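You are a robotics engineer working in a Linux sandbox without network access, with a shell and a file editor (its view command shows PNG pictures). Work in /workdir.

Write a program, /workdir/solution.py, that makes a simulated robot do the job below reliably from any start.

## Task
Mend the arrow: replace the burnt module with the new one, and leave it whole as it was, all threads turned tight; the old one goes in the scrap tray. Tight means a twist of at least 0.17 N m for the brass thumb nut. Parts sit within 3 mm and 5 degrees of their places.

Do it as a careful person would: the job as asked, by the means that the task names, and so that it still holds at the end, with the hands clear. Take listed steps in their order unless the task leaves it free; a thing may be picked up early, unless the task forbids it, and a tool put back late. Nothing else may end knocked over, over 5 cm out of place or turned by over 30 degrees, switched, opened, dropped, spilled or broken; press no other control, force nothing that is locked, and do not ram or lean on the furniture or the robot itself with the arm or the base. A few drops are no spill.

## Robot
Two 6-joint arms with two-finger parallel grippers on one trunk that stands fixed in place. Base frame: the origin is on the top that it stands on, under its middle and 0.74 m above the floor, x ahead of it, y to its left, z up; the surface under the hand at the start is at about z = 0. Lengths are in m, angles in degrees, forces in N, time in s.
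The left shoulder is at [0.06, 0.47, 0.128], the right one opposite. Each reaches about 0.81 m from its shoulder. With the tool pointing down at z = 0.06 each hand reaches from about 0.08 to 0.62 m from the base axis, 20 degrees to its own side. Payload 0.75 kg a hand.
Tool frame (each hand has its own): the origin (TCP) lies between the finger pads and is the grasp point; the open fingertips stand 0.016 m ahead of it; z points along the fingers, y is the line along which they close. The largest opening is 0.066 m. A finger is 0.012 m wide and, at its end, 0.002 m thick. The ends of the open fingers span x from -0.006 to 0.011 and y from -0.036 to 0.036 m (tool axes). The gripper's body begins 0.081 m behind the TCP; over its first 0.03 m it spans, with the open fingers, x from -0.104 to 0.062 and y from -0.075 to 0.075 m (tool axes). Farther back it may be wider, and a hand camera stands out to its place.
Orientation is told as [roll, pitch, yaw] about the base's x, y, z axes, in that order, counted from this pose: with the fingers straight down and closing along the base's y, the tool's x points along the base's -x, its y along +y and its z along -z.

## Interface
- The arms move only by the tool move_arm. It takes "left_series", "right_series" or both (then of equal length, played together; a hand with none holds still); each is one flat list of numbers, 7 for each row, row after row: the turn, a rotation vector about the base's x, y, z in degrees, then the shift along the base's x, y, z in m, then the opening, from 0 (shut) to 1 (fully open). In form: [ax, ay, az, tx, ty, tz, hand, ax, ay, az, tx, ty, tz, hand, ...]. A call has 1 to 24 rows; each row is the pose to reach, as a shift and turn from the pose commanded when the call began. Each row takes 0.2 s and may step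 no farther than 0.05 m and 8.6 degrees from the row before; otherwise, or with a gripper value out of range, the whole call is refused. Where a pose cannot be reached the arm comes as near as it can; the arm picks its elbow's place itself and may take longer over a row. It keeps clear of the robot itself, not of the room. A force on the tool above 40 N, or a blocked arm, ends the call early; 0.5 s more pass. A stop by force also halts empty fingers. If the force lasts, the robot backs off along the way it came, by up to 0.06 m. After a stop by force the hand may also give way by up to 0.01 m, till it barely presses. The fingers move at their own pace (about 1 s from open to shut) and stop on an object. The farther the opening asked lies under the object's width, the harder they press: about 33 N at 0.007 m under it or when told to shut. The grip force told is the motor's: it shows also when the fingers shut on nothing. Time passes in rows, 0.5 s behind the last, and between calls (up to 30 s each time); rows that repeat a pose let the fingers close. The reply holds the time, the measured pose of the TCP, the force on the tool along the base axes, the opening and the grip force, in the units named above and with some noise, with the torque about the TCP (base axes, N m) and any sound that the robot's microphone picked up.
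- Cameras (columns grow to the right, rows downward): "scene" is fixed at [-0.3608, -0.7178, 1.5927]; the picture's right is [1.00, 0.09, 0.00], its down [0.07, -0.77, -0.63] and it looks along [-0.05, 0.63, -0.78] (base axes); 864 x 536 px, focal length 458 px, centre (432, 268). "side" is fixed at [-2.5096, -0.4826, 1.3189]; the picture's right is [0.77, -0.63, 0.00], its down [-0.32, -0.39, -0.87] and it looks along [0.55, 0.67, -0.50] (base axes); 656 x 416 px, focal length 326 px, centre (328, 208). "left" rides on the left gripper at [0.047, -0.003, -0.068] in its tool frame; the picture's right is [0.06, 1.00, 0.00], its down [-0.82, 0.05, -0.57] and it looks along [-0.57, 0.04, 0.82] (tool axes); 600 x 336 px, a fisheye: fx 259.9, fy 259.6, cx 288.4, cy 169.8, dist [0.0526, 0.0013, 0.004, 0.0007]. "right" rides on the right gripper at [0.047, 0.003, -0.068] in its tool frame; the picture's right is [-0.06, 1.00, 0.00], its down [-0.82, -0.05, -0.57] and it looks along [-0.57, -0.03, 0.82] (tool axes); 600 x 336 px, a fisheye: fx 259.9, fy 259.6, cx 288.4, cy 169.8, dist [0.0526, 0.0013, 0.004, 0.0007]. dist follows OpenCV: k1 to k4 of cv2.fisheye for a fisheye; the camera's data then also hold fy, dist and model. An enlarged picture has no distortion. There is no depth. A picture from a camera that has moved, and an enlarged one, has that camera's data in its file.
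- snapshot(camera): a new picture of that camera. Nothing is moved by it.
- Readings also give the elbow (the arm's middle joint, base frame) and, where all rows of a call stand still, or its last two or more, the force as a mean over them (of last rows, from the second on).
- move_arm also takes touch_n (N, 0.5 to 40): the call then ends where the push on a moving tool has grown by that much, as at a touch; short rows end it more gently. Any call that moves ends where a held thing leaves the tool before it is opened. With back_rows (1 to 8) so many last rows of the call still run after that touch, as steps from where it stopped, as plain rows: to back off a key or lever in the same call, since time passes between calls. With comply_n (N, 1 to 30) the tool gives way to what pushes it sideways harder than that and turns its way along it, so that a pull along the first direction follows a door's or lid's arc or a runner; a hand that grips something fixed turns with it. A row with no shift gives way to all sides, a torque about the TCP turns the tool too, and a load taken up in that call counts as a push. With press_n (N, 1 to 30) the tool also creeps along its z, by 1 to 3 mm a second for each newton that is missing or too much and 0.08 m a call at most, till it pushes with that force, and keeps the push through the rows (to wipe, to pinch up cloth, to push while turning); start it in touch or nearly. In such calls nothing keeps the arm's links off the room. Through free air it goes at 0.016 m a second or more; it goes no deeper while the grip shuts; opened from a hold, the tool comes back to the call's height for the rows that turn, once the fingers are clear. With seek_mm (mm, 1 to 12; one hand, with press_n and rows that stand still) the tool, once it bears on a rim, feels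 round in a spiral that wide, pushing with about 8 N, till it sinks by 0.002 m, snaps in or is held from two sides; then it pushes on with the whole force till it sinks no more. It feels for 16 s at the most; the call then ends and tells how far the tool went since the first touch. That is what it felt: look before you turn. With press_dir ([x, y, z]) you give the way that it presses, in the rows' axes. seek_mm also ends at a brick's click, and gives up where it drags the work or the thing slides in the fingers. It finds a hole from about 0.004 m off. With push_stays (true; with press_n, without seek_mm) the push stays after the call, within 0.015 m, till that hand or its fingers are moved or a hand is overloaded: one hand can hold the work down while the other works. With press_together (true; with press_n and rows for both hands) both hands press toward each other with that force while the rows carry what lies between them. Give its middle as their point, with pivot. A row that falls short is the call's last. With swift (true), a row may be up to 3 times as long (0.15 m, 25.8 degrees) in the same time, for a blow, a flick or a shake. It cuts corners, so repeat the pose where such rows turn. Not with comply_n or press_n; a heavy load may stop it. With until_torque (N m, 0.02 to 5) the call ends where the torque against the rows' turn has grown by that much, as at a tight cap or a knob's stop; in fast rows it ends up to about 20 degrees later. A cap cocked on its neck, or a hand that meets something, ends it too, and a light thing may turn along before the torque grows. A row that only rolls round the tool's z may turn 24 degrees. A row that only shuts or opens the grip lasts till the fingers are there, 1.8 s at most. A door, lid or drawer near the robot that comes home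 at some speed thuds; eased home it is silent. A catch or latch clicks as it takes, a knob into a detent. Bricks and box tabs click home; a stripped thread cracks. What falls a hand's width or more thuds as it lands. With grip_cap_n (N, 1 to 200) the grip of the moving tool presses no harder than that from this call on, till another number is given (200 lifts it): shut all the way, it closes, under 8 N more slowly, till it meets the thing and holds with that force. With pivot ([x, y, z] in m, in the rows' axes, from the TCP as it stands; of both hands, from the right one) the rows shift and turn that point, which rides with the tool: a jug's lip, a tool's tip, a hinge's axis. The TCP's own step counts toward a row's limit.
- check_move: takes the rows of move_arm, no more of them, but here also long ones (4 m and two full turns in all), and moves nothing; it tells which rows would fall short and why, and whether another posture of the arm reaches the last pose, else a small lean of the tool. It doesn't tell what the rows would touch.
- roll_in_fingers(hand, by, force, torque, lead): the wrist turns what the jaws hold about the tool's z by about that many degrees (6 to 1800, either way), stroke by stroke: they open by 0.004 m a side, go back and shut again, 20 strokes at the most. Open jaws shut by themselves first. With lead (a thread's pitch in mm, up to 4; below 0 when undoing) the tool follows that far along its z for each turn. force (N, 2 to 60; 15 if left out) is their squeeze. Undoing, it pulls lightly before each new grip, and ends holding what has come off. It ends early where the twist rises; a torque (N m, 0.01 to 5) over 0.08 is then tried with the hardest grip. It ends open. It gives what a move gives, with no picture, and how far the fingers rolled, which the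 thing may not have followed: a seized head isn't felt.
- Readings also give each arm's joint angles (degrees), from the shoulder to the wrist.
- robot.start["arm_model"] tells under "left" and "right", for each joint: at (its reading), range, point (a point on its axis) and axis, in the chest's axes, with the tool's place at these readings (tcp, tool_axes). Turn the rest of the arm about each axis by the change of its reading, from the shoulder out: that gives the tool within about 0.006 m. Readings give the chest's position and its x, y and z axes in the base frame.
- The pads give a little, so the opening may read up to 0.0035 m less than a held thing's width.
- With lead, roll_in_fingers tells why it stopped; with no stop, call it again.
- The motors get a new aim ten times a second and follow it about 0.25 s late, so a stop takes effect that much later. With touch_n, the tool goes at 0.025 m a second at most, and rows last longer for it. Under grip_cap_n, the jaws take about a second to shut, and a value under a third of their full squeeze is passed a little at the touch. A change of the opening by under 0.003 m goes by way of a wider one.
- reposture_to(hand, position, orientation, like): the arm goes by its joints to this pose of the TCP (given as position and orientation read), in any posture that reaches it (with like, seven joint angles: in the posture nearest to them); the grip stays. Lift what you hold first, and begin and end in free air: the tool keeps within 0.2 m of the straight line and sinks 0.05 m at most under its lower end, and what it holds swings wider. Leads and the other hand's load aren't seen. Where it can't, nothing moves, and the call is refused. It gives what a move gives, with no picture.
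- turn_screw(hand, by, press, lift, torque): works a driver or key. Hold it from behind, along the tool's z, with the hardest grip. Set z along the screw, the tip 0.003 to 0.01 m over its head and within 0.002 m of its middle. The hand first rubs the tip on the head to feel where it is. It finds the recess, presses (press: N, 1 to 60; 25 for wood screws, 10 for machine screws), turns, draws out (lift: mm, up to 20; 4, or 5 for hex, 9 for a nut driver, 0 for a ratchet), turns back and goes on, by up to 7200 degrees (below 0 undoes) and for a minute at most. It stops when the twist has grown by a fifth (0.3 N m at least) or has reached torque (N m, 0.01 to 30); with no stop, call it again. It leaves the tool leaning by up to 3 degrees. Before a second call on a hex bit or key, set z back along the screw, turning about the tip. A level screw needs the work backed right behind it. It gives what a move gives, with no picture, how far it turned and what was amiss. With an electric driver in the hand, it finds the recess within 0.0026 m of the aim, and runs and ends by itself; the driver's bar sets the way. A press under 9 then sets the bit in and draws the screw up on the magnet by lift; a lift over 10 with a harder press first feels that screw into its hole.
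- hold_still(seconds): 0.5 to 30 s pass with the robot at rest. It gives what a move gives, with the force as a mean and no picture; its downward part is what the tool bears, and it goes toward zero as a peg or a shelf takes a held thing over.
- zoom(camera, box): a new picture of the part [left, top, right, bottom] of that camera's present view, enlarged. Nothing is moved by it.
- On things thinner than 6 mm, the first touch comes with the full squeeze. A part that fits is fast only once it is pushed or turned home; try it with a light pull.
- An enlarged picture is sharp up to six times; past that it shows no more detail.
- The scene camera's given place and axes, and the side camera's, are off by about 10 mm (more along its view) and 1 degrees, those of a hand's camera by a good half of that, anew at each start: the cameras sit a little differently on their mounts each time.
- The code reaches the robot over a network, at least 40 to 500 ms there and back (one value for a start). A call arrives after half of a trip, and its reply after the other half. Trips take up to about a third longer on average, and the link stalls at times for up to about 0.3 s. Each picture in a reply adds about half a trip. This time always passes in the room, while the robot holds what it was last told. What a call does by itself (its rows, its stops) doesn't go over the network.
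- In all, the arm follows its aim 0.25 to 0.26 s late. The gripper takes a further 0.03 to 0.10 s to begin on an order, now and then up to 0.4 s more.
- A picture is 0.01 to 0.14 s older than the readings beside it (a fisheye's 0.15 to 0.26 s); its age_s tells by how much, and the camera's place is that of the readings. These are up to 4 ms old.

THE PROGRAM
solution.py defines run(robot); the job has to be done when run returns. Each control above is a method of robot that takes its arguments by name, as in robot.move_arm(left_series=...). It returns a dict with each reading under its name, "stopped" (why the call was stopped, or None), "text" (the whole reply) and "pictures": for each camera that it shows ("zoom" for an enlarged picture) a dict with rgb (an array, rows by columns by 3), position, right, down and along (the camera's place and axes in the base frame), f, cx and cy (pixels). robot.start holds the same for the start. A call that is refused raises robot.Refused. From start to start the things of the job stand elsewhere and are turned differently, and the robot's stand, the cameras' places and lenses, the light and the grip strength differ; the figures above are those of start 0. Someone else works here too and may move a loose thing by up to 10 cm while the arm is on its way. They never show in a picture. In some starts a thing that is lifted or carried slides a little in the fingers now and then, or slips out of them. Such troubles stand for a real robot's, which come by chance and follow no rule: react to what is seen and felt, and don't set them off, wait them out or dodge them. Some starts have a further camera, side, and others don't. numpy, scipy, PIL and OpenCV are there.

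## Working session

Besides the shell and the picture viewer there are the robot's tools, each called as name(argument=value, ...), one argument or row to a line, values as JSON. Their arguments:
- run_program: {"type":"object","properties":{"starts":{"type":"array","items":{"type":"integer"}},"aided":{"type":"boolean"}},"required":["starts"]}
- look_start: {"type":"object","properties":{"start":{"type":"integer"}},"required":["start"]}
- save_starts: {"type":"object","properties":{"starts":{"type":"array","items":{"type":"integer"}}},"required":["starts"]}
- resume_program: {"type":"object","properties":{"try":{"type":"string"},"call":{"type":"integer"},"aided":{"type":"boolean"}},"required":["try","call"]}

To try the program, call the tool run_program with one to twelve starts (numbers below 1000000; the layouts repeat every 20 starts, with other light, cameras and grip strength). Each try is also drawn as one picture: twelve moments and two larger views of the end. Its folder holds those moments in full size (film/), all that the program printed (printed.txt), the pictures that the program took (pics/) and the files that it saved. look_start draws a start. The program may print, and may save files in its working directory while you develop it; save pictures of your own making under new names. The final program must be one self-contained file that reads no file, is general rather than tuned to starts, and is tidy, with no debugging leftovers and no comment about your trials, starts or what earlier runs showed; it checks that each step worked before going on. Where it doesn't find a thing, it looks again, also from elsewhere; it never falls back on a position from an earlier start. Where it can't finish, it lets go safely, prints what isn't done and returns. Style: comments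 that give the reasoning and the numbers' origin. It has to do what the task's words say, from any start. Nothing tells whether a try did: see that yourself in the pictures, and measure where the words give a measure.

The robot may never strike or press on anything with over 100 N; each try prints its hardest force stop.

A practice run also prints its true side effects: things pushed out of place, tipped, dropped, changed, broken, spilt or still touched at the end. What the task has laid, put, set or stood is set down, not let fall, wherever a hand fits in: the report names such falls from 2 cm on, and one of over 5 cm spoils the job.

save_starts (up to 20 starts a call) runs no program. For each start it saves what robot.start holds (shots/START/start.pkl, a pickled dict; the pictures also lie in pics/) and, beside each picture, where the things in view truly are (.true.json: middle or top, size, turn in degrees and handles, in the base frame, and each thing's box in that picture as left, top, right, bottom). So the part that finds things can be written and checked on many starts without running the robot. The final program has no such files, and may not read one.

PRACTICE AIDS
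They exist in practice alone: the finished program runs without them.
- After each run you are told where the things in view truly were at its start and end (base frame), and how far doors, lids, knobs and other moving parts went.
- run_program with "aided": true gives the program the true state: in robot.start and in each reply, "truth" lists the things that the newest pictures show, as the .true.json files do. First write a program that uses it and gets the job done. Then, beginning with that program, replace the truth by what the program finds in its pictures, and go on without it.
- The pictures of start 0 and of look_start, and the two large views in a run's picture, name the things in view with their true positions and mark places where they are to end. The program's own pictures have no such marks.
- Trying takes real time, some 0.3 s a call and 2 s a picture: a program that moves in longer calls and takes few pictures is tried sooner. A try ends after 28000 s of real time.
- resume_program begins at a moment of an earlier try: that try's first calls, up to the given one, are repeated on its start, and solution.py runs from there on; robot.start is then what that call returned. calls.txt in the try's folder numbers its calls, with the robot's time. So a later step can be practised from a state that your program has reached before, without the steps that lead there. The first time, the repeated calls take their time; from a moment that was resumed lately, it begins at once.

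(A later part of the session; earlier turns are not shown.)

```bash
cd /workdir/dev; cat e_job.py
```

```text
# ---------------------------------------------------------------- room to move

# The gripper as boxes, measured in the side camera's pictures: from and to along the tool's x,
# a finger's thickness or half the body's width, from and to behind the fingertips.
FINGER_BOXES = [(-3, 9, 6, 0, 12), (-10, 12, 12, 12, 25), (-17, 17, 18, 25, 45), (-26, 26, 25, 45, 85)]
BODY_BOXES = [(-20, 20, 75, 85, 112), (-32, 28, 35, 85, 140), (-40, 40, 40, 140, 230),      # rail, motor, wrist
              (25, 64, 12, 78, 102), (-116, -30, 24, 103, 145)]                             # two cameras
MAST = np.array([(0.05, 0.052), (0.06, 0.042), (0.10, 0.042), (0.11, 0.024)])       # its radius by height
SWEEP = grid([0.27], np.arange(0.36, -0.3, -0.13), [0.0])      # a picture from 0.2 m covers a strip 0.14 m wide
CRUISE = 0.06       # the tool's height on its way: fingers and load pass over all loose things, yet stay low


def gripper_boxes(pose, opening):
    boxes = [(x0, x1, way * (opening / MM + thick) / 2, thick, near, far) for x0, x1, thick, near, far in FINGER_BOXES for way in (1, -1)]
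    boxes += [(x0, x1, 0, 2 * half, near, far) for x0, x1, half, near, far in BODY_BOXES]
    return [(pose @ TIPS @ shift((x0 + x1) / 2, y, -far), np.array([x1 - x0, width, far - near]))
            for x0, x1, y, width, near, far in np.array(boxes) * MM]


def box_points(pose, size):
    """Points all over a box's surface, at most 12 mm apart."""
    points = grid(*[np.linspace(-1, 1, int(length / (12 * MM)) + 2) for length in size])
    return apply(pose, (points[abs(points).max(1) > 0.999] + [0, 0, 1]) * size / 2)


@lru_cache
def gripper_points(opening_mm):
    return np.vstack([box_points(*box) for box in gripper_boxes(np.eye(4), opening_mm * MM)])


def distance(points, boxes):
    """How far each point is from the nearest of the boxes; below zero inside one."""
    least = np.full(len(points), np.inf)
    for pose, size in boxes:
        beyond = abs(apply(inverse(pose @ shift(z=size[2] / 2)), points)) - size / 2
        least = np.minimum(least, np.linalg.norm(np.maximum(beyond, 0), axis=1) + np.minimum(beyond.max(1), 0))
    return least


class Bench:
    """What is known of the bench, and the ways of looking at it and of moving over it."""

    def __init__(self, robot):
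        self.robot, self.sounds = robot, []
        self.left, self.right = self.arms = Arm(robot, 'left', self.sounds), Arm(robot, 'right', self.sounds)
        self.left.other, self.right.other = self.right, self.left
        self.nut, self.hood, self.burnt = Nut(Board.NUT), Hood(Board.HOOD), BurntModule(Board.SOCKET)
        self.board, self.tray, self.new = Board(self.hood), Tray(), NewModule()
        self.parts = [self.nut, self.hood, self.burnt, self.new]
        self.bare = np.zeros(MAP.shape[:2], bool)       # where the bare bench has been seen
        # The leaflet leans back by 1 in 2 behind all the job's things; its foot is at least this far out.
        self.back = 0.36

    def boxes(self, but=None, hand=None):
        """All that is known to stand on the bench, but for one thing, and with a hand if one is named."""
        things = [thing for thing in [self.board, self.tray] + self.parts if thing.pose is not None and thing is not but]
        return [box for thing in things for box in thing.boxes()] + (gripper_boxes(hand.pose, hand.opening) if hand else [])

    def room(self, pose, opening, boxes, load=None, gain=1):
        """The least distance of a hand at that pose, and of its load (a box in the tool's frame), from bench,
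        mast, leaflet and boxes. At the fingertips, which have to come near, a distance counts `gain` times."""
        points = gripper_points(round(opening / MM))
        if load:
            points = np.vstack([points, box_points(*load)])
        world = apply(pose, points)
        x, y, z = world.T
        free = np.min([z, np.hypot(x, y) - np.interp(z, *MAST.T), 0.9 * (self.back + z / 2 - x), distance(world, boxes)], axis=0)
        return (free * (1 + (gain - 1) * ramp(points[:, 2], -0.03, 0.008))).min()

    def comfort(self, arm, pose, opening, boxes):
        """How well an arm can take a pose, as a length: its room, up to 22 mm, cut down near the end of
        its reach, near the stretched wrist and near the ends of the wrist's turns. Below zero it cannot."""
        q = arm.posture(pose)
        if q is None:
            return -1.0
        spare = min(q[2] - 22 * DEG, 2 * (abs(q[4]) - 8 * DEG), 110 * DEG - abs(q[3]), 2 * (170 * DEG - abs(q[5])))
        return min(22 * MM, spare / DEG * MM, self.room(pose, opening, boxes, gain=6))

    # ------------------------------------------------------------ moving

    def routes(self, arm, goal):
        """Ways to a goal as lists of stops, the low and direct ones first."""
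        def raised(pose, height):
            return shift(z=max(0.0, height - pose[2, 3])) @ pose

        start = arm.pose
        for height in (CRUISE, 0.075, 0.09, 0.12, 0.16):
            yield [raised(start, height), raised(goal, height), goal]
        spots = grid([0.2, 0.26, 0.32], np.arange(-0.32, 0.33, 0.08), [0.09, 0.16])
        detour = np.linalg.norm(spots - start[:3, 3], axis=1) + np.linalg.norm(spots - goal[:3, 3], axis=1)
        for spot in spots[np.argsort(detour)]:      # the hand turns at a spot on the way
            yield [raised(start, spot[2] - 0.02), frame(start[:3, :3], spot), frame(goal[:3, :3], spot),
                   raised(goal, spot[2] - 0.02), goal]
            yield [raised(start, spot[2] - 0.02), frame(goal[:3, :3], spot), raised(goal, spot[2] - 0.02), goal]

    def travel(self, arm, goal, opening=None):
        """Take a hand to a pose by a way that keeps it clear of everything."""
        boxes, load = self.boxes(arm.load, arm.other), arm.load and (arm.held, arm.load.size)
        widest = max(arm.opening, opening or 0)
        ends = [(pose, self.room(pose, widest, boxes, load) - 3 * MM) for pose in (arm.pose, goal)]
        wanted = (12 if arm.calibrated else 30) * MM      # free moves stray by up to 8 mm
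        best, best_path = -8 * MM, None
        for stops in self.routes(arm, goal):
            path, spare = [arm.q], 0.0
            try:
                for last, stop in zip([arm.pose] + stops, stops):
                    if apart(last, stop) > 1e-6:        # a pause at each stop, or the lag would cut the corner
                        leg = arm.line(path[-1], stop, 0.03 if apart(last, stop) > 0.06 else 0.012)
                        path += leg + leg[-1:] * 2
            except Trouble:
                continue
            for pose in (arm.pose_at(q) for a, b in zip(path, path[1:]) if a is not b for q in ((a + b) / 2, b)):
                needed = min(wanted, *(room + 0.3 * apart(pose, end) for end, room in ends))
                spare = min(spare, self.room(pose, widest, boxes, load) - needed)
                if spare <= best:
                    break
            if spare > best:
                best, best_path = spare, path
            if best == 0:
                break
        if best_path is None:
            raise Trouble(f'the {arm.side} hand has no clear way to {goal[:3, 3].round(3).tolist()}')
        if opening is not None:
            arm.grip = min(1.0, opening / FULL_OPENING)
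        arm.follow(best_path[1:] or best_path, wait=1)

    def withdraw(self, arm):
        """Take a hand out of the way, to a place ahead of its shoulder."""
        rest = shift(0.26, 0.95 * arm.shoulder[1], 0.22) @ DOWN
        if apart(arm.pose, rest) > 0.04:
            self.travel(arm, rest, FULL_OPENING)

    def viewpoint(self, arm, point, height, yaws=None, leans=(0, 20, 35, 45)):
        """Put a hand's camera over a point, leaning no more than its reach demands. Tells if it could."""
        heading = np.arctan2(*(arm.shoulder - point)[1::-1])
        if yaws is None:
            yaws = yaw_of(arm.pose @ DOWN) + np.array([0, 30, -30, 60, -60, 90, -90, 135, -135, 180]) * DEG
        self.withdraw(arm.other)
        for lean, yaw in product(leans, yaws):
            pose = leaning(point, heading, lean * DEG, yaw) @ shift(z=-height)
            if self.comfort(arm, pose, FULL_OPENING, self.boxes(arm.load, arm.other)) > 15 * MM:
                self.travel(arm, pose, None if arm.load else FULL_OPENING)
                return True
        return False

    def look_from_above(self, point, height, arms, yaws=None):
        """A picture of a point from whichever of the arms is nearer, or None if none gets there."""
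        for arm in sorted(arms, key=lambda arm: norm(point - arm.shoulder) - 0.12 * (arm is self.left)):
            if self.viewpoint(arm, point, height, yaws):
                view = arm.look()
                if arm.calibrated and not arm.load:
                    maps, seen = from_above(view, 0.0)
                    pale = (maps[LIGHT] > 0.45) & (maps[BLUE] < 0.15) & (maps[YELLOW] < 0.12) & (maps[RED] < 0.1)
                    seen &= np.linalg.norm(MAP - view.pose[:2, 3], axis=2) < view.pose[2, 3]
                    self.bare = np.where(seen, pale, self.bare)
                return view
        return None

    # ------------------------------------------------------------ seeing

    def record(self, thing, pose):
        thing.pose = pose
        if thing is self.board:
            for part in self.parts:
                if part.seat is not None:
                    part.pose = pose @ part.seat
        if thing in (self.board, self.tray, self.new):
            self.back = max(self.back, box_points(pose, thing.size)[:, 0].max() + 10 * MM)

    def laid_flat(self, thing, pose):
        """The nearest pose in which a thing lies flat on what is under it."""
        middle, floor = apply(pose, [0, 0, thing.size[2] / 2]), 0.0
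        for under, height in ((self.board, Board.size[2]), (self.tray, Tray.FLOOR), (self.hood, Hood.size[2])):
            if thing in self.parts and under is not thing and under.pose is not None:
                if (abs(apply(inverse(under.pose), middle)[:2]) < under.size[:2] / 2).all():
                    floor = max(floor, under.pose[2, 3] + height)
        up = abs(pose[2, :3]).argmax()
        axis = np.cross(pose[:3, up] * np.sign(pose[2, up]), [0, 0, 1])
        level = spin(*axis * np.arcsin(norm(axis)) / (norm(axis) + 1e-9)) @ frame(pose[:3, :3])
        return shift(*middle[:2], floor + thing.size[up] / 2) @ level @ shift(z=-thing.size[2] / 2)

    def in_tray(self, pose):
        x, y, z = apply(inverse(self.tray.pose) @ pose, [0, 0, Module.size[2] / 2])
        return abs(x) < Tray.size[0] / 2 - 10 * MM and abs(y) < Tray.size[1] / 2 - 10 * MM and z < 30 * MM

    def fit(self, view, thing, guess, pivot, freedom):
        if thing is self.burnt:
            thing.in_tray = self.in_tray(guess)
        hiders = [(part.pose, part.size) for part in self.parts if part is not thing and part.pose is not None]
        hiders = [box for box in hiders if distance(guess[None, :3, 3], [box])[0] > -3 * MM]    # not what encloses it
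        hiders += gripper_boxes(view.arm.other.pose, view.arm.other.opening)
        fit = locate([(view, thing.model)], guess, pivot, freedom, hiders)
        # A thing that is where it was expected needs less proof than one that is found anew.
        fit.likely, fit.sure = fit.share > 0.6 and fit.count > 20, fit.share > 0.7 and fit.count > thing.least
        return fit

    def measure(self, view, thing, guess, astray):
        """Fit a thing within some mm of a guess: lying flat or, failing that, propped up on something."""
        pivot, turn = shift(*apply(guess, [0, 0, thing.size[2] / 2])), astray * MM / max(thing.size) * 2 / DEG
        fit = self.fit(view, thing, self.laid_flat(thing, guess), pivot, amounts(astray, astray, 0.5, 0.2, 0.2, turn))
        if thing in self.parts and 0.3 < fit.share < 0.8:
            askew = self.fit(view, thing, guess, pivot, amounts(astray, astray, 5, 14, 14, turn))
            if askew.share > max(0.8, fit.share + 0.15) and askew.count > fit.count:
                return askew
        return fit

    def see(self, view, thing):
        """Measure a thing anew where it was; one on its seat goes by the board. Tells if it is there."""
        thing = thing if thing.seat is None else self.board
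        fit = self.measure(view, thing, thing.pose, 3)
        if fit.share < 0.75:
            wider = self.measure(view, thing, thing.pose, 10)
            fit = wider if wider.sure and wider.share > fit.share + 0.1 else fit
        if fit.likely:
            self.record(thing, fit.pose)
        return fit.likely

    def see_load(self, view):
        """Measure how a hand holds its load, which can slide and swivel between the pads."""
        arm, doubt, view.doubt = view.arm, view.doubt, np.zeros(6)
        pads = arm.pose @ shift(z=8 * MM)
        fit = self.fit(view, arm.load, arm.load.pose, pads, amounts(1.5, 0.7, 1.5, 0.7, 2, 0.7))
        if fit.share < 0.85:
            slid = self.fit(view, arm.load, arm.load.pose, pads, amounts(6, 1, 6, 2, 12, 2))
            fit = slid if slid.share > fit.share + 0.05 and slid.count >= fit.count else fit
        view.doubt = doubt
        if fit.likely:
            arm.load.pose, arm.held = fit.pose, inverse(arm.pose) @ fit.pose
        return fit.likely

    def candidates(self, view, thing):
        """Fits of a thing wherever the picture has its colours, the best first."""
        where = (MAP[..., 0] < self.back + 0.13) & (np.linalg.norm(MAP - view.pose[:2, 3], axis=2) < 1.3 * view.pose[2, 3])
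        fits = []
        for rest in thing.rests:
            if not any(fit.sure and fit.share > 0.85 for fit in fits):
                fits += [self.measure(view, thing, guess, 5) for guess in thing.guesses(view, where, rest)]
        return sorted((fit for fit in fits if fit.share > 0.4), key=lambda fit: -fit.share ** 2 * fit.count)

    def find(self, thing, arms=None):
        """Look for a thing where it was last seen, then round about there, then all over the bench.
        What looks like it from afar is looked at from near by. Returns the picture that shows it."""
        places, tried = [(point, 0.2, way * 90) for way in (1, -1) for point in SWEEP], []
        near = 0.16 if thing is self.board else 0.11
        if thing.pose is not None:
            at = thing.middle * [1, 1, 0]
            around = [(at + 0.08 * np.array([np.cos(t), np.sin(t), 0]), 0.15, None) for t in np.arange(4) * np.pi / 2]
            places = [(at, near, None), (at, 0.2, 90), (at, 0.2, -90)] + around + places
        while places:
            point, height, yaw = places.pop(0)
            yaws = None if yaw is None else (yaw + np.array([0, 30, -30, 180, 90, -90])) * DEG
            view = self.look_from_above(point, height, arms or self.arms, yaws)
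            if view is None:
                continue
            if thing.pose is not None and height == near and self.see(view, thing) and thing.faced(view):
                return view
            if thing.seat is not None:
                self.find(self.board, arms)
                places = [(thing.middle * [1, 1, 0], near, yaw) for yaw in (None, 0, 180)] * (not tried)
                tried.append(point)
                continue
            leads = []
            for fit in self.candidates(view, thing):
                middle = apply(fit.pose, [0, 0, thing.size[2] / 2]) * [1, 1, 0]
                if fit.sure and (thing is self.board or height == near and norm(middle - point) < 0.05):
                    self.record(thing, fit.pose)
                    if thing.faced(view):
                        return view
                # Each likely spot gets two close looks, from different sides because of glare.
                earlier = sum(norm(middle - spot) < 0.03 for spot in tried)
                if earlier < 3 and all(norm(middle - lead[0]) > 0.03 for lead in leads):
                    tried.append(middle)
                    leads.append((middle, near, yaw_of(view.arm.pose @ DOWN) / DEG + 120 if earlier or height == near else None))
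            places = leads + places
        raise Trouble(f'the {thing.name} is nowhere to be seen')

    # ------------------------------------------------------------ calibration

    def calibrate(self, sightings):
        """Fit the joints' zero errors, and the board's place, to sightings of the board lying level."""
        board = self.laid_flat(self.board, self.board.pose)

        def misses(x):
            level, offsets, rows = board @ flat(*x[12:]), dict(zip(self.arms, (x[:6], x[6:12]))), []
            for view, seen, sigma in sightings:
                camera = view.arm.kinematics(view.q + offsets[view.arm])[0] @ view.arm.mount
                rows.append(gap(inverse(level) @ camera @ seen, np.eye(4)) / sigma)
            # The wrist's joints are read some degrees wrong, the big joints less.
            return np.r_[np.concatenate(rows), x[:12] / np.tile([3, 3.6, 3.6, 9, 9, 9], 2) / DEG, x[12:] / [0.1, 0.1, 1]]

        x = least_squares(misses, np.r_[self.left.offset, self.right.offset, 0, 0, 0], loss='soft_l1', x_scale=0.01).x
        self.left.offset, self.right.offset = x[:6], x[6:12]
        self.record(self.board, board @ flat(*x[12:]))

    def mount_camera(self, arm):
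        """Measure where a camera sits on its hand, from the fingers in its pictures."""
        pictures, told = [(View(self.robot.start['pictures'][arm.side]), self.robot.start[arm.side + '_opening'])], arm.mount
        for point in sorted(SWEEP, key=lambda point: abs(point[1] - 0.4 * arm.shoulder[1]))[:3]:
            if self.viewpoint(arm, point, 0.2):
                pictures = [(arm.look(), arm.opening), (arm.look([135, 30, 465, 336]), arm.opening)] + pictures[-1:]
                arm.mount, fit = find_mount(pictures, told)
                if fit.share > 0.6:
                    return
        raise Trouble(f'the {arm.side} camera does not show its fingers clearly')

    def calibrate_arm(self, arm, sightings):
        """Sight the board from several postures: (place along it, height, lean, turn against it)."""
        self.mount_camera(arm)
        whites = []
        for x, height, lean, turn in ((0.02, 0.16, 10, 90), (0.075, 0.11, 0, -90), (-0.02, 0.11, 25, 45), (0.06, 0.1, 30, 135),
                                      (0.05, 0.13, 15, 0), (0.0, 0.15, 20, -45), (0.06, 0.12, 10, 90), (0.03, 0.14, 25, -135)):
            if self.board.pose is None:
                self.find(self.board, [arm])
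            yaws = yaw_of(self.board.pose) + (turn + np.array([0, 180, 30, -30])) * DEG
            if not self.viewpoint(arm, apply(self.board.pose, [x, 0, 0]), height, yaws, (lean, 35, 45)):
                continue
            view = arm.look()
            view.doubt = amounts(4, 4, 4, 1, 1, 1) if whites else view.doubt
            fit = self.measure(view, self.board, self.board.pose, 2)
            if not fit.sure:
                fit = next(iter(self.candidates(view, self.board)), fit)
                if fit.sure and norm(gap(fit.pose, self.board.pose)[:2]) > (0.015 if whites else 0.045):
                    raise Moved('the sign was moved')
            if fit.sure:
                sigma = np.hypot(np.sqrt(np.diag(fit.covariance)), amounts(0.5, 0.5, 0.5, 0.15, 0.15, 0.15))
                sightings.append((view, inverse(view.pose) @ fit.pose, sigma))
                whites.append(view.white)
                self.calibrate(sightings)
            if len(whites) == 4:
                arm.white, arm.calibrated = np.median(whites, axis=0), True
                return
        raise Trouble(f'the {arm.side} camera does not show the sign clearly')

    def survey(self):
        self.withdraw(self.right)
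        for attempt in range(3):
            try:
                sightings = []
                for arm in self.arms:
                    if not arm.calibrated or attempt:
                        self.calibrate_arm(arm, sightings)
                break
            except Moved:
                self.board.pose = None
        views = [self.look_from_above(point, 0.2, self.arms, np.array([90, -90, 60, -60]) * DEG) for point in SWEEP[::-1]]
        for thing in (self.tray, self.new):
            fits = [fit for view in views if view for fit in self.candidates(view, thing)[:1]]
            if fits:
                thing.pose = max(fits, key=lambda fit: fit.share * fit.count).pose
            self.find(thing)
```

```bash
cd /workdir/dev; cat c_things.py; cat devwrap.py mk.sh sum.sh
```

```text
# ---------------------------------------------------------------- the things

CELL = 2 * MM                               # of the maps of the bench
MAP_X = np.arange(-0.06, 0.62, CELL)        # all of the bench that the hands can work on
MAP_Y = np.arange(-0.50, 0.50, CELL)
MAP = grid(MAP_X, MAP_Y).reshape(len(MAP_X), len(MAP_Y), 2)


def from_above(view, height):
    """The picture's channels on a level plane, as maps over MAP_X and MAP_Y, and where it shows it."""
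    pixels = view.pixels(grid(MAP_X, MAP_Y, [height])).reshape(len(MAP_X), len(MAP_Y), 2)
    return [cv2.remap(c, pixels.astype(np.float32), None, cv2.INTER_LINEAR) for c in view.channels], view.shows(pixels)


def ramp(values, low, high):
    return np.clip((values - low) / (high - low), 0, 1).astype(np.float32)


def oblong(width, length, x=0.0, y=0.0):
    return np.array([(-1, -1), (1, -1), (1, 1), (-1, 1)]) * [width / 2, length / 2] + [x, y]


def patch(size):
    """The pattern of a plain patch with other colours round it, as weighted polygons."""
    return [(oblong(*size[:2] + 30 * MM), -0.25), (oblong(*size[:2] + 6 * MM), 0), (oblong(*size[:2]), 1)]


def matches(layers, yaws, count):
    """The best places and turns for a pattern. layers: pairs of a map and the polygons sought in it."""
    half = int(max(np.linalg.norm(corners, axis=1).max() for _, shapes in layers for corners, _ in shapes) / CELL) + 1
    best = np.full(layers[0][0].shape, -np.inf, np.float32)
    turn = np.zeros_like(best)
    for yaw in yaws:
        score = 0
        for values, shapes in layers:
            tile = np.zeros((2 * half + 1,) * 2, np.float32)
            for corners, weight in shapes:
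                cells = apply(spin(z=yaw), np.pad(corners, ((0, 0), (0, 1))))[:, 1::-1] / CELL + half
                cv2.fillPoly(tile, [np.round(cells * 16).astype(np.int32)], float(weight), shift=4)
            score = score + cv2.filter2D(values, -1, tile / np.maximum(tile, 0).sum(), borderType=cv2.BORDER_CONSTANT)
        turn[score > best] = yaw
        best = np.maximum(best, score)
    found = []
    while len(found) < count and best.max() / len(layers) > 0.15:
        i, j = np.unravel_index(best.argmax(), best.shape)
        found.append(flat(MAP_X[i], MAP_Y[j], turn[i, j]))
        cv2.circle(best, (int(j), int(i)), half * 2 // 3, -np.inf, -1)
    return found


def turned_over(size):
    return shift(z=size[2]) @ spin(y=np.pi)


class Thing:
    """A part of the job. Its frame has its origin in the middle of its underside. `pose` is where it
    was last seen, and `seat` its place on the board while it sits there. All sizes were measured
    by fitting these models to pictures from several sides."""

    rests = [np.eye(4)]                 # the ways in which it can lie
    yaws = np.arange(0, 180, 10) * DEG  # the turns in which its pattern is sought
    least = 28                          # so many points of its outline have to be seen
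    round, squeeze = False, 200         # if it may be gripped from any side; the grip's limit in N

    def __init__(self, seat=None):
        self.seat, self.pose = seat, None

    @property
    def middle(self):
        return apply(self.pose, [0, 0, self.size[2] / 2])

    @property
    def upright(self):
        return self.pose[2, 2] > 0.75

    def boxes(self):
        return [(self.pose, self.size)]

    def grasps(self, leans):
        """Tool poses in its frame, each with the width that it grips and a cost (a length)."""
        up = abs(self.pose[2, :3]).argmax()
        across = [i for i in range(3) if i != up]
        # The fingertips end 11 mm under its top, but at least 4 mm over what it lies on.
        depth = np.clip(self.size[up] - 11 * MM, 4 * MM, 12 * MM)
        base = flat(*self.middle[:2], np.arctan2(*self.pose[1::-1, across[0]]), self.middle[2] - self.size[up] / 2)
        for lean, turn in product(leans, range(0, 360, 45 if self.round and up == 2 else 90)):
            width = self.size[across[turn % 180 == 0]]
            hand = spin(z=turn * DEG) @ spin(y=lean * DEG) @ DOWN
            pad, *corners = apply(hand, np.array([(0, 0, 9), (-3, 0, 16), (9, 0, 16)]) * MM)
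            if width < 56 * MM:
                hand = base @ shift(-pad[0], -pad[1], depth - min(corner[2] for corner in corners)) @ hand
                yield inverse(self.pose) @ hand, width, abs(lean) * 0.25 * MM + 0.2 * (width - min(self.size[across]))

    def guesses(self, view, where, rest):
        """Its poses, lying that way, where its colours and shape show in the picture, within the map `where`."""
        size = abs(rest[:3, :3] @ self.size)
        maps, seen = from_above(view, 0.7 * max(size[2], 0.024))
        layers = [(tint * (seen & where), shapes) for tint, shapes in self.pattern(maps, size)]
        return [place @ shift(z=size[2] / 2) @ rest @ shift(z=-self.size[2] / 2) for place in matches(layers, self.yaws, 2)]

    def faced(self, view):
        """Set the pose the right way round where the outline leaves that open. Tells if it could."""
        return True


class Board(Thing):
    """Its x runs from the arrow to the hood; the parts sit on it with the same axes."""

    name, size, yaws = 'sign', np.array([240, 132, 12]) * MM, np.arange(0, 360, 8) * DEG
    least = 55
    SOCKET, HOOD, NUT = shift(75 * MM, 15 * MM, 12 * MM), shift(75 * MM, 0, 12 * MM), shift(75 * MM, -25 * MM, 40 * MM)
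    # The arrow's strokes: 8.4 mm wide and 16 mm high, with a half-round top.
    STROKES = np.array([[(-68, 18.1), (12, 18.1)], [(-68, -18.1), (12, -18.1)],
                        [(-112.6, 0), (-64.1, 47)], [(-112.6, 0), (-64.1, -47)]]) * MM

    def __init__(self, hood):
        super().__init__()
        self.hood = hood

    def boxes(self):
        """The plate, the socket's frame, the stud and the strokes."""
        boxes = [(np.eye(4), self.size), (self.SOCKET, np.array([31, 53, 5]) * MM),
                 (shift(*self.NUT[:2, 3]), np.array([6, 6, 47]) * MM)]
        boxes += [(flat(*(a + b) / 2, np.arctan2(*(b - a)[::-1])), np.array([norm(b - a) + 6 * MM, 9 * MM, 28 * MM]))
                  for a, b in self.STROKES]
        return [(self.pose @ pose, size) for pose, size in boxes]

    def model(self, eye):
        up, bars = np.array([0, 0, 1.0]), []
        for a, b in np.pad(self.STROKES, ((0, 0), (0, 0), (0, 1))):
            along = (b - a) / norm(b - a)
            section = [(np.cross(up, along) * 4.2 * np.cos(t) + up * z) * MM
                       for t in np.linspace(0, np.pi, 9) for z in (12, 24.1 + 4.2 * np.sin(t))]
            bars.append(bar_outline(eye, a + along * 12 * MM, b - along * 5 * MM, section, (YELLOW, -1, 0.15), 3 * MM))
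        for out in np.array([(1, 0, 0), (-1, 0, 0), (0, 1, 0), (0, -1, 0)]):
            inner, half = abs(out) @ [12.4, 23.4, 0], np.cross(up, out) * (abs(out) @ [21, 10, 0]) * MM
            section = [(out * (inner + x) + up * z) * MM for x, z in ((0, 0), (3.1, 0), (3.1, 5), (2, 5), (0, 3.5))]
            bars.append(bar_outline(eye, self.SOCKET[:3, 3] - half, self.SOCKET[:3, 3] + half, section, (LIGHT, -1, 0.15), 3 * MM))
        bars = np.vstack(bars)
        plate = np.vstack([rounded(*self.size[:2], 12 * MM, z) for z in (0, self.size[2])])
        rows = [outline(eye, plate, (LIGHT, 1, 0.13), 200), bars[bars[:, 2] > 14 * MM]]      # the feet lie in shadow
        if self.hood.seat is not None and norm(eye - self.NUT[:3, 3]) < 0.15:
            # From near by, the plate may show two parallel sides and no more; the hood fixes the rest.
            rows.append(self.hood.model(eye - self.HOOD[:3, 3]) + np.pad(self.HOOD[:3, 3], (0, 9)))
        return np.vstack(rows)

    def pattern(self, maps, size):
        strokes = [(np.array([a + side, b + side, b - side, a - side]), 1) for a, b in self.STROKES
                   for side in [(b - a)[::-1] * [-1, 1] / norm(b - a) * 6 * MM]]
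        plate = oblong(*size[:2])
        return [(cv2.GaussianBlur(ramp(maps[YELLOW], 0.12, 0.3), (0, 0), 1.5), [(plate, -0.15)] + strokes),
                (ramp(maps[LIGHT], 0.9, 0.6) - 0.5, [(plate * 1.25, -1), (plate, 1)])]


class Tray(Thing):
    name, size, least, FLOOR = 'scrap tray', np.array([110, 90, 24]) * MM, 55, 4 * MM

    def boxes(self):
        """Its floor and its four walls."""
        boxes = [(self.pose, np.r_[self.size[:2], self.FLOOR])]
        for i, way in product((0, 1), (1, -1)):
            wall = np.where(np.arange(3) == i, 8 * MM, self.size)
            boxes.append((self.pose @ shift(*(self.size - wall) / 2 * way), wall))
        return boxes

    def model(self, eye):
        corners = [rounded(*self.size[:2] - narrower * MM, 10 * MM, z * MM) for narrower, z in ((5, 0), (0, 21.5), (0, 24))]
        return outline(eye, np.vstack(corners), (RED, -1, 0.1), 120)

    def pattern(self, maps, size):
        return [(ramp(maps[RED], 0.1, 0.2), patch(size))]


class Hood(Thing):
    name, size, yaws = 'hood', np.array([48, 92, 28]) * MM, np.arange(0, 360, 10) * DEG
    least, squeeze = 60, 20         # it is hollow, so it is gripped lightly

    def model(self, eye):
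        """Its top: the rim, the hole for the stud and the six slits. The top is bluer than the bench
        and lighter than the board, so the rim is sought in both channels."""
        top = self.size[2]
        rows = [outline(eye, rounded(*self.size[:2], 0.1 * MM, top, 2), look, 50) for look in ((LIGHT, 0, 0.08), (BLUE, -1, 0.04))]
        rows.append(ring([0, -25 * MM, top], 4.2 * MM, (LIGHT, 1, 0.15), 16))
        for y in (3.35 + 6 * np.arange(6)) * MM:
            for way in (1, -1):
                rows.append(edge([-12 * MM, y + way * MM, top], [12 * MM, y + way * MM, top], (0, way, 0), (LIGHT, 1, 0.15), 8 * MM))
        return np.vstack(rows)

    def pattern(self, maps, size):
        slits = cv2.morphologyEx(maps[LIGHT], cv2.MORPH_BLACKHAT, np.ones((3, 3)))
        return [(ramp(maps[BLUE], 0.02, 0.08) * ramp(maps[LIGHT], 0.45, 0.65), patch(size)),
                (ramp(slits, 0.05, 0.15), [(oblong(*size[:2] - 8 * MM), -0.5), (oblong(28 * MM, 32 * MM, 0, 18 * MM), 1)])]


class Nut(Thing):
    name, size, rests = 'thumb nut', np.array([24.6, 24.6, 14]) * MM, [np.eye(4), spin(y=np.pi / 2)]
    round, PITCH, THREAD = True, 1 * MM, 6.2 * MM       # it comes off the stud after rising that far

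    def model(self, eye):
        """Its outline and the rim of its near face. The far end mirrors what it lies on, so it counts less."""
        corners = [ring([0, 0, z * MM], r * MM, (0, 0, 0), 32)[:, :3] for r, z in ((11.4, 0), (12.2, 0.8), (12.2, 13.2), (11.4, 14))]
        near = self.size[2] * (eye[2] > self.size[2] / 2)
        rows = outline(eye, np.vstack(corners), (YELLOW, -1, 0.1), 60)
        rows = rows[(abs(rows[:, 2] - near) < 10 * MM) | (np.arange(len(rows)) % 3 == 0)]
        return np.vstack([rows, ring([0, 0, near], 11.55 * MM, (LIGHT, 0, 0.04), 36)])

    def pattern(self, maps, size):
        return [(ramp(maps[YELLOW], 0.1, 0.2) * ramp(maps[RED], 0.0, 0.05), patch(size))]


class Module(Thing):
    size, rests = np.array([24, 46, 19]) * MM, [np.eye(4), spin(y=np.pi / 2), spin(x=np.pi / 2)]

    @property
    def corners(self):
        width, length, height = self.size
        return np.vstack([rounded(width - 2 * inset, length - 2 * inset, 1.4 * MM - inset, z, 3)
                          for inset, rise in np.array([(1.4, 0), (0.4, 0.4), (0, 1.4)]) * MM for z in (rise, height - rise)])


class BurntModule(Module):
    name, in_tray = 'burnt module', False

    def model(self, eye):
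        """Its outline: the bench and the board are lighter than it, and the tray is redder."""
        return outline(eye, self.corners, (RED if self.in_tray else LIGHT, 1, 0.06))

    def pattern(self, maps, size):
        return [(ramp(maps[LIGHT], 0.45, 0.3) * ramp(maps[BLUE], 0.04, 0.01) * ramp(maps[RED], 0.15, 0.08), patch(size))]


class NewModule(Module):
    name = 'new module'
    # "12 V" over "2 A", as strokes on its top (mm). The print reads upright from the module's -y end.
    PRINT = [[(-9.2, 7.7), (-7.3, 8.7), (-7.3, 2.9), (-9.3, 2.9), (-5.3, 2.9)], [(3.3, 8.8), (6.2, 2.7), (9, 8.8)],
             [(-4, 7.5), (-2.2, 8.6), (-0.5, 7.2), (-4, 2.9), (0, 2.9)], [(1, -7.5), (3.6, -1.3), (6.2, -7.5)],
             [(-6.6, -2.6), (-4.8, -1.5), (-3.1, -2.9), (-6.6, -7.2), (-2.6, -7.2)], [(2, -5.4), (5.2, -5.4)]]

    def model(self, eye):
        """Its outline. A side seen at a grazing angle is dull, so there the rim of the near face stands in."""
        corners, middle = self.corners, [0, 0, self.size[2] / 2]
        axis = (abs(eye - middle) - self.size / 2).argmax()
        near = corners[(eye - middle)[axis] * (corners - middle)[:, axis] > 0]
        rim, whole = (outline(eye, points, (BLUE, -1, 0.06)) for points in (near, corners))
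        a, b = ((rows[:, :3] - eye) / np.linalg.norm(rows[:, :3] - eye, axis=1, keepdims=True) for rows in (rim, whole))
        close = a @ b.T > np.cos(0.03)
        return np.vstack([rim[close.any(1)], whole[~close.any(0)]])

    def pattern(self, maps, size):
        return [(ramp(maps[BLUE], 0.15, 0.3), patch(size))]

    def faced(self, view):
        """The print on its top tells which way round it is."""
        scale, reach = 3 / MM, np.array([11.5, 11.5]) * MM
        ink = np.zeros((np.round(2 * reach * scale) + 1).astype(int), np.float32)
        for stroke in self.PRINT:
            cv2.polylines(ink, [np.round((np.array(stroke)[:, ::-1] * MM + reach) * scale).astype(np.int32)], False, 1.0, 3)
        ink = cv2.GaussianBlur(ink, (0, 0), 1.2)[3:-3, 3:-3]
        points = grid(*[np.linspace(-r, r, n + 6) for r, n in zip(reach, ink.shape)], [self.size[2]])
        over = turned_over(self.size)
        for pose in (self.pose, self.pose @ over):
            eye = apply(inverse(pose), view.pose[:3, 3]) - [0, 0, self.size[2]]
            pixels = view.pixels(apply(pose, points))
            if eye[2] < 0.4 * norm(eye) or view.shows(pixels).mean() < 0.8:
                continue
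            blue = view.sample(BLUE, pixels).reshape(np.add(ink.shape, 6))
            pale = cv2.morphologyEx(blue, cv2.MORPH_BLACKHAT, np.ones((13, 13)))
            scores = [cv2.matchTemplate(pale, np.ascontiguousarray(ink[::way, ::way]), cv2.TM_CCOEFF_NORMED).max() for way in (1, -1)]
            if max(scores) > 0.45 and abs(scores[0] - scores[1]) > 0.12:
                self.pose = pose @ spin(z=np.pi * np.argmax(scores))
                return True
            if np.percentile(blue, 5) > 0.15 and np.percentile(pale, 95) < 0.04:        # plain blue, and no glare
                self.pose = pose @ over
                return True
        return False


# ======== dev only
import pickle as _pk, time as _tm, traceback as _tb, sys as _sys
np.set_printoptions(suppress=True,linewidth=220,precision=2)
U=np.array([1000]*3+[57.3]*3)
RESUME=None; UNTIL=99; VERBOSE=1
#CFG
class Logged:
    def __init__(s,robot):
        s._r=robot; s.start=robot.start; s.Refused=robot.Refused; s.log=[('start',{},s._pack(robot.start))]; s.views=[]
    def _pack(s,r):
        o={k:v for k,v in r.items() if k!='pictures'}
        o['pictures']={c:{k:(cv2.imencode('.png',v)[1] if k=='rgb' else v) for k,v in p.items()} for c,p in r.get('pictures',{}).items() if c not in('scene','side')}
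        return o
    def __getattr__(s,n):
        f=getattr(s._r,n)
        def g(**kw):
            r=f(**kw); s.log.append((n,kw,s._pack(r)))
            if r.get('stopped'): P('  STOP',r['stopped'])
            if r.get('heard'): P('  HEARD',r['heard'])
            return r
        return g
_R=None
def P(*a): print(f'[{len(_R.log)-1}]',*a)
def ps(T): return 'None' if T is None else f'({T[0,3]*1000:.1f},{T[1,3]*1000:.1f},{T[2,3]*1000:.1f},y{yaw_of(T)/DEG:.1f},t{np.degrees(np.arccos(np.clip(abs(T[2,2]),0,1))):.1f})'
def _wrap(cls,name,show):
    f=getattr(cls,name)
    def g(self,*a,**k):
        t=_tm.process_time(); r=f(self,*a,**k); m=show(self,r,*a,**k); t=_tm.process_time()-t
        if m: P(m,f'<{t:.0f}s>' if t>3 else '')
        return r
    setattr(cls,name,g)
def _fit(s,r,view,thing,guess,pivot,freedom):
    _R.views.append(dict(call=view.call,side=view.arm.side,pose=view.pose,mount=view.arm.mount,opening=view.opening,white=view.white,thing=thing.name,hooded=s.hood.seat is not None,attrs={k:v for k,v in thing.__dict__.items() if k in('in_tray',)},guess=guess,fit=r.pose,share=r.share,count=r.count,doubt=view.doubt,pivot=pivot,freedom=freedom,hiders=[(p.pose,p.size) for p in s.parts if p is not thing and p.pose is not None]))
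    if r.share>.4 or VERBOSE>1: return f'  fit#{len(_R.views)-1} {thing.name} {r.share:.2f}/{r.count} {ps(r.pose)} d={gap(r.pose,guess)*U} s={np.sqrt(np.linalg.eigvalsh(r.covariance[:3,:3]).max())*1000:.1f}'
def _look(s,r,*a,**k): r.call=len(_R.log)-1; r.opening=s.opening
_wrap(Arm,'look',_look); _wrap(Bench,'fit',_fit)
_wrap(Bench,'travel',lambda s,r,arm,goal,*a,**k:f'travel {arm.side} {ps(goal@DOWN)} miss {gap(arm.pose,goal)*U} q {(arm.q/DEG).round()} sag {(arm.command-arm.q-arm.lead)/DEG}')
_wrap(Arm,'settle',lambda s,r,goal,*a,**k:f'  settle {gap(s.pose@TIPS,goal@TIPS)*U}')
_wrap(Arm,'set_down',lambda s,r,d:f'  set_down {d*1000:.1f} -> {ps(s.pose@DOWN)} F {s.force} load {ps(s.load.pose) if s.load else None}')
_wrap(Arm,'press',lambda s,r,f,*a,**k:f'  press {s.side} {f} -> {ps(s.pose@DOWN)} F {s.force} other {s.other.force}')
_wrap(Arm,'roll',lambda s,r,f,*a,**k:f'  roll {f/DEG:.0f} -> {ps(s.pose@DOWN)} J6 {s.q[5]/DEG:.1f} lead {s.lead[5]/DEG:.2f} F {s.force} T {s.torque} op {s.opening}' if s.load else None)
_wrap(Job,'recover',lambda s,r:f'RECOVER {truth()}')
_wrap(Bench,'calibrate',lambda s,r,S:f'calib {s.left.offset/DEG} {s.right.offset/DEG} board {ps(s.board.pose)}')
_wrap(Bench,'mount_camera',lambda s,r,arm:f'mount {arm.mount[:3,3]*1000}')
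_wrap(Bench,'find',lambda s,r,t,*a,**k:f'FOUND {t.name} {ps(t.pose)} back {s.back:.3f}')
_wrap(Bench,'see_load',lambda s,r,v:f'  held {r} {gap(inverse(DOWN)@v.arm.held,np.eye(4))[:3]*1000} tilt {np.degrees(np.arccos(abs(v.arm.held[2,2]))):.1f}')
_wrap(Job,'grip',lambda s,r,arm,t,*a,**k:f'GRIP {t.name} {arm.side} {arm.opening} {ps(arm.pose@DOWN)}')
_wrap(Job,'plan',lambda s,r,t,pl,*a,**k:f'plan {t.name} {len(pl)} places -> '+(f'{r[0].side} {ps(r[1]@DOWN)}' if r else 'None'))
_wrap(Job,'plan_pull',lambda s,r,m:f'plan_pull {ps(r[0]@DOWN)} {r[0][:3,2]} hold {ps(r[1]@TIPS@DOWN)} {r[1][:3,2]}')
_wrap(Job,'off_seat',lambda s,r,v,t,*a:f'  off_seat {t.name} {None if r is None else r*U}')
_wrap(Job,'regrip_nut',lambda s,r,*a:f'  nut height {r*1000:.2f} board {ps(s.board.pose)}')
_wrap(Job,'over_seat',lambda s,r,arm,seat:f'  over_seat {None if r is None else r*U}')
_wrap(Job,'screw_down',lambda s,r,*a:f'TWIST {r:.2f}')
_wrap(Job,'stroke',lambda s,r:f'stroke {np.array(r)/DEG}')
_THINGS=('board','tray','new','nut','hood','burnt')
def _state(j):
    name=lambda t: next((n for n in _THINGS if getattr(j,n) is t),None)
    return dict(job={k:v for k,v in j.__dict__.items() if k not in _THINGS+('robot','left','right','arms','parts','sounds')},things={n:{k:v for k,v in getattr(j,n).__dict__.items() if k!='hood'} for n in _THINGS},
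        arms=[({k:v for k,v in a.__dict__.items() if k not in('robot','other','load','sounds')},name(a.load)) for a in j.arms])
def _restore(robot,st):
    j=_Job.__new__(_Job); j.__dict__.update(st['job']); j.robot=robot; j.sounds=[]
    for n,c in zip(_THINGS,(Board,Tray,NewModule,Nut,Hood,BurntModule)): t=c.__new__(c); t.__dict__.update(st['things'][n]); setattr(j,n,t)
    j.board.hood=j.hood
    j.parts=[j.nut,j.hood,j.burnt,j.new]; arms=[]
    for d,l in st['arms']:
        a=Arm.__new__(Arm); a.__dict__.update(d); a.robot=robot; a.sounds=j.sounds; a.load=getattr(j,l) if l else None; arms.append(a)
    j.left,j.right=j.arms=tuple(arms); j.left.other,j.right.other=j.right,j.left
    return j
def truth():
    for n,k,r in _R.log[::-1]:
        if r.get('truth'): return [(t['name'][:9],t['centre'],t['yaw'],t['tilt']) for t in r['truth'] if 'centre' in t and 'neon' not in t['name'] and 'leaf' not in t['name']]
_Job=Job
def _mk(robot):
    return _restore(robot,_pk.load(open(f'/workdir/runs/{RESUME[0]}/step{RESUME[1]}.pkl','rb'))) if RESUME else _Job(robot)
def _step(i,f):
    def g(job):
        if RESUME and i<=RESUME[1] or i>UNTIL: return
        P('=====',f.__name__)
        try: f(job)
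        except Exception: _tb.print_exc(file=_sys.stdout); raise
        _pk.dump(_state(job),open(f'step{i}.pkl','wb')); P('CHECKPOINT',i,f.__name__,truth() or '')
    return g
_run=run
def run(robot):
    global _R,STEPS,Job
    _R=Logged(robot); S=STEPS; STEPS=[(_step(i,f),w) for i,(f,w) in enumerate(S)]; Job=_mk
    try: _run(_R)
    finally: Job=_Job; STEPS=S; _pk.dump(_R.log,open('log.pkl','wb')); _pk.dump(_R.views,open('fits.pkl','wb'))
#!/bin/bash
# mk.sh "cfg" [extra.py]   |   mk.sh final
cd /workdir/dev
if [ "$1" = final ]; then cat a_base.py b_vision.py c_things.py d_arm.py e_job.py f_steps.py > ../solution.py
else (cat a_base.py b_vision.py c_things.py d_arm.py e_job.py f_steps.py $2; sed "s/^#CFG/$1/" devwrap.py) > ../solution.py; fi
python3 -m py_compile ../solution.py && wc -l ../solution.py
#!/bin/bash
# short summary of runs
for d in /workdir/runs/$1*; do echo "== $(basename $d) $(stat -c %y $d/printed.txt | cut -c12-19) $(grep -c 'fit#' $d/printed.txt) fits"; grep -a "Trying\|STOP\|Stopped\|Error\|TWIST\|mended\|HEARD [^ps]\|held False\|over_seat None\|CHECKPOINT" $d/printed.txt | sed 's/\(CHECKPOINT [0-9]\).*/\1/; s/the readings are from after the stop//' | cut -c1-170 | awk '/CHECKPOINT/{printf "%s%s ",$1,$3; next}{print ""; printf "   %s",$0; print ""}' | grep -v '^$'; done
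```

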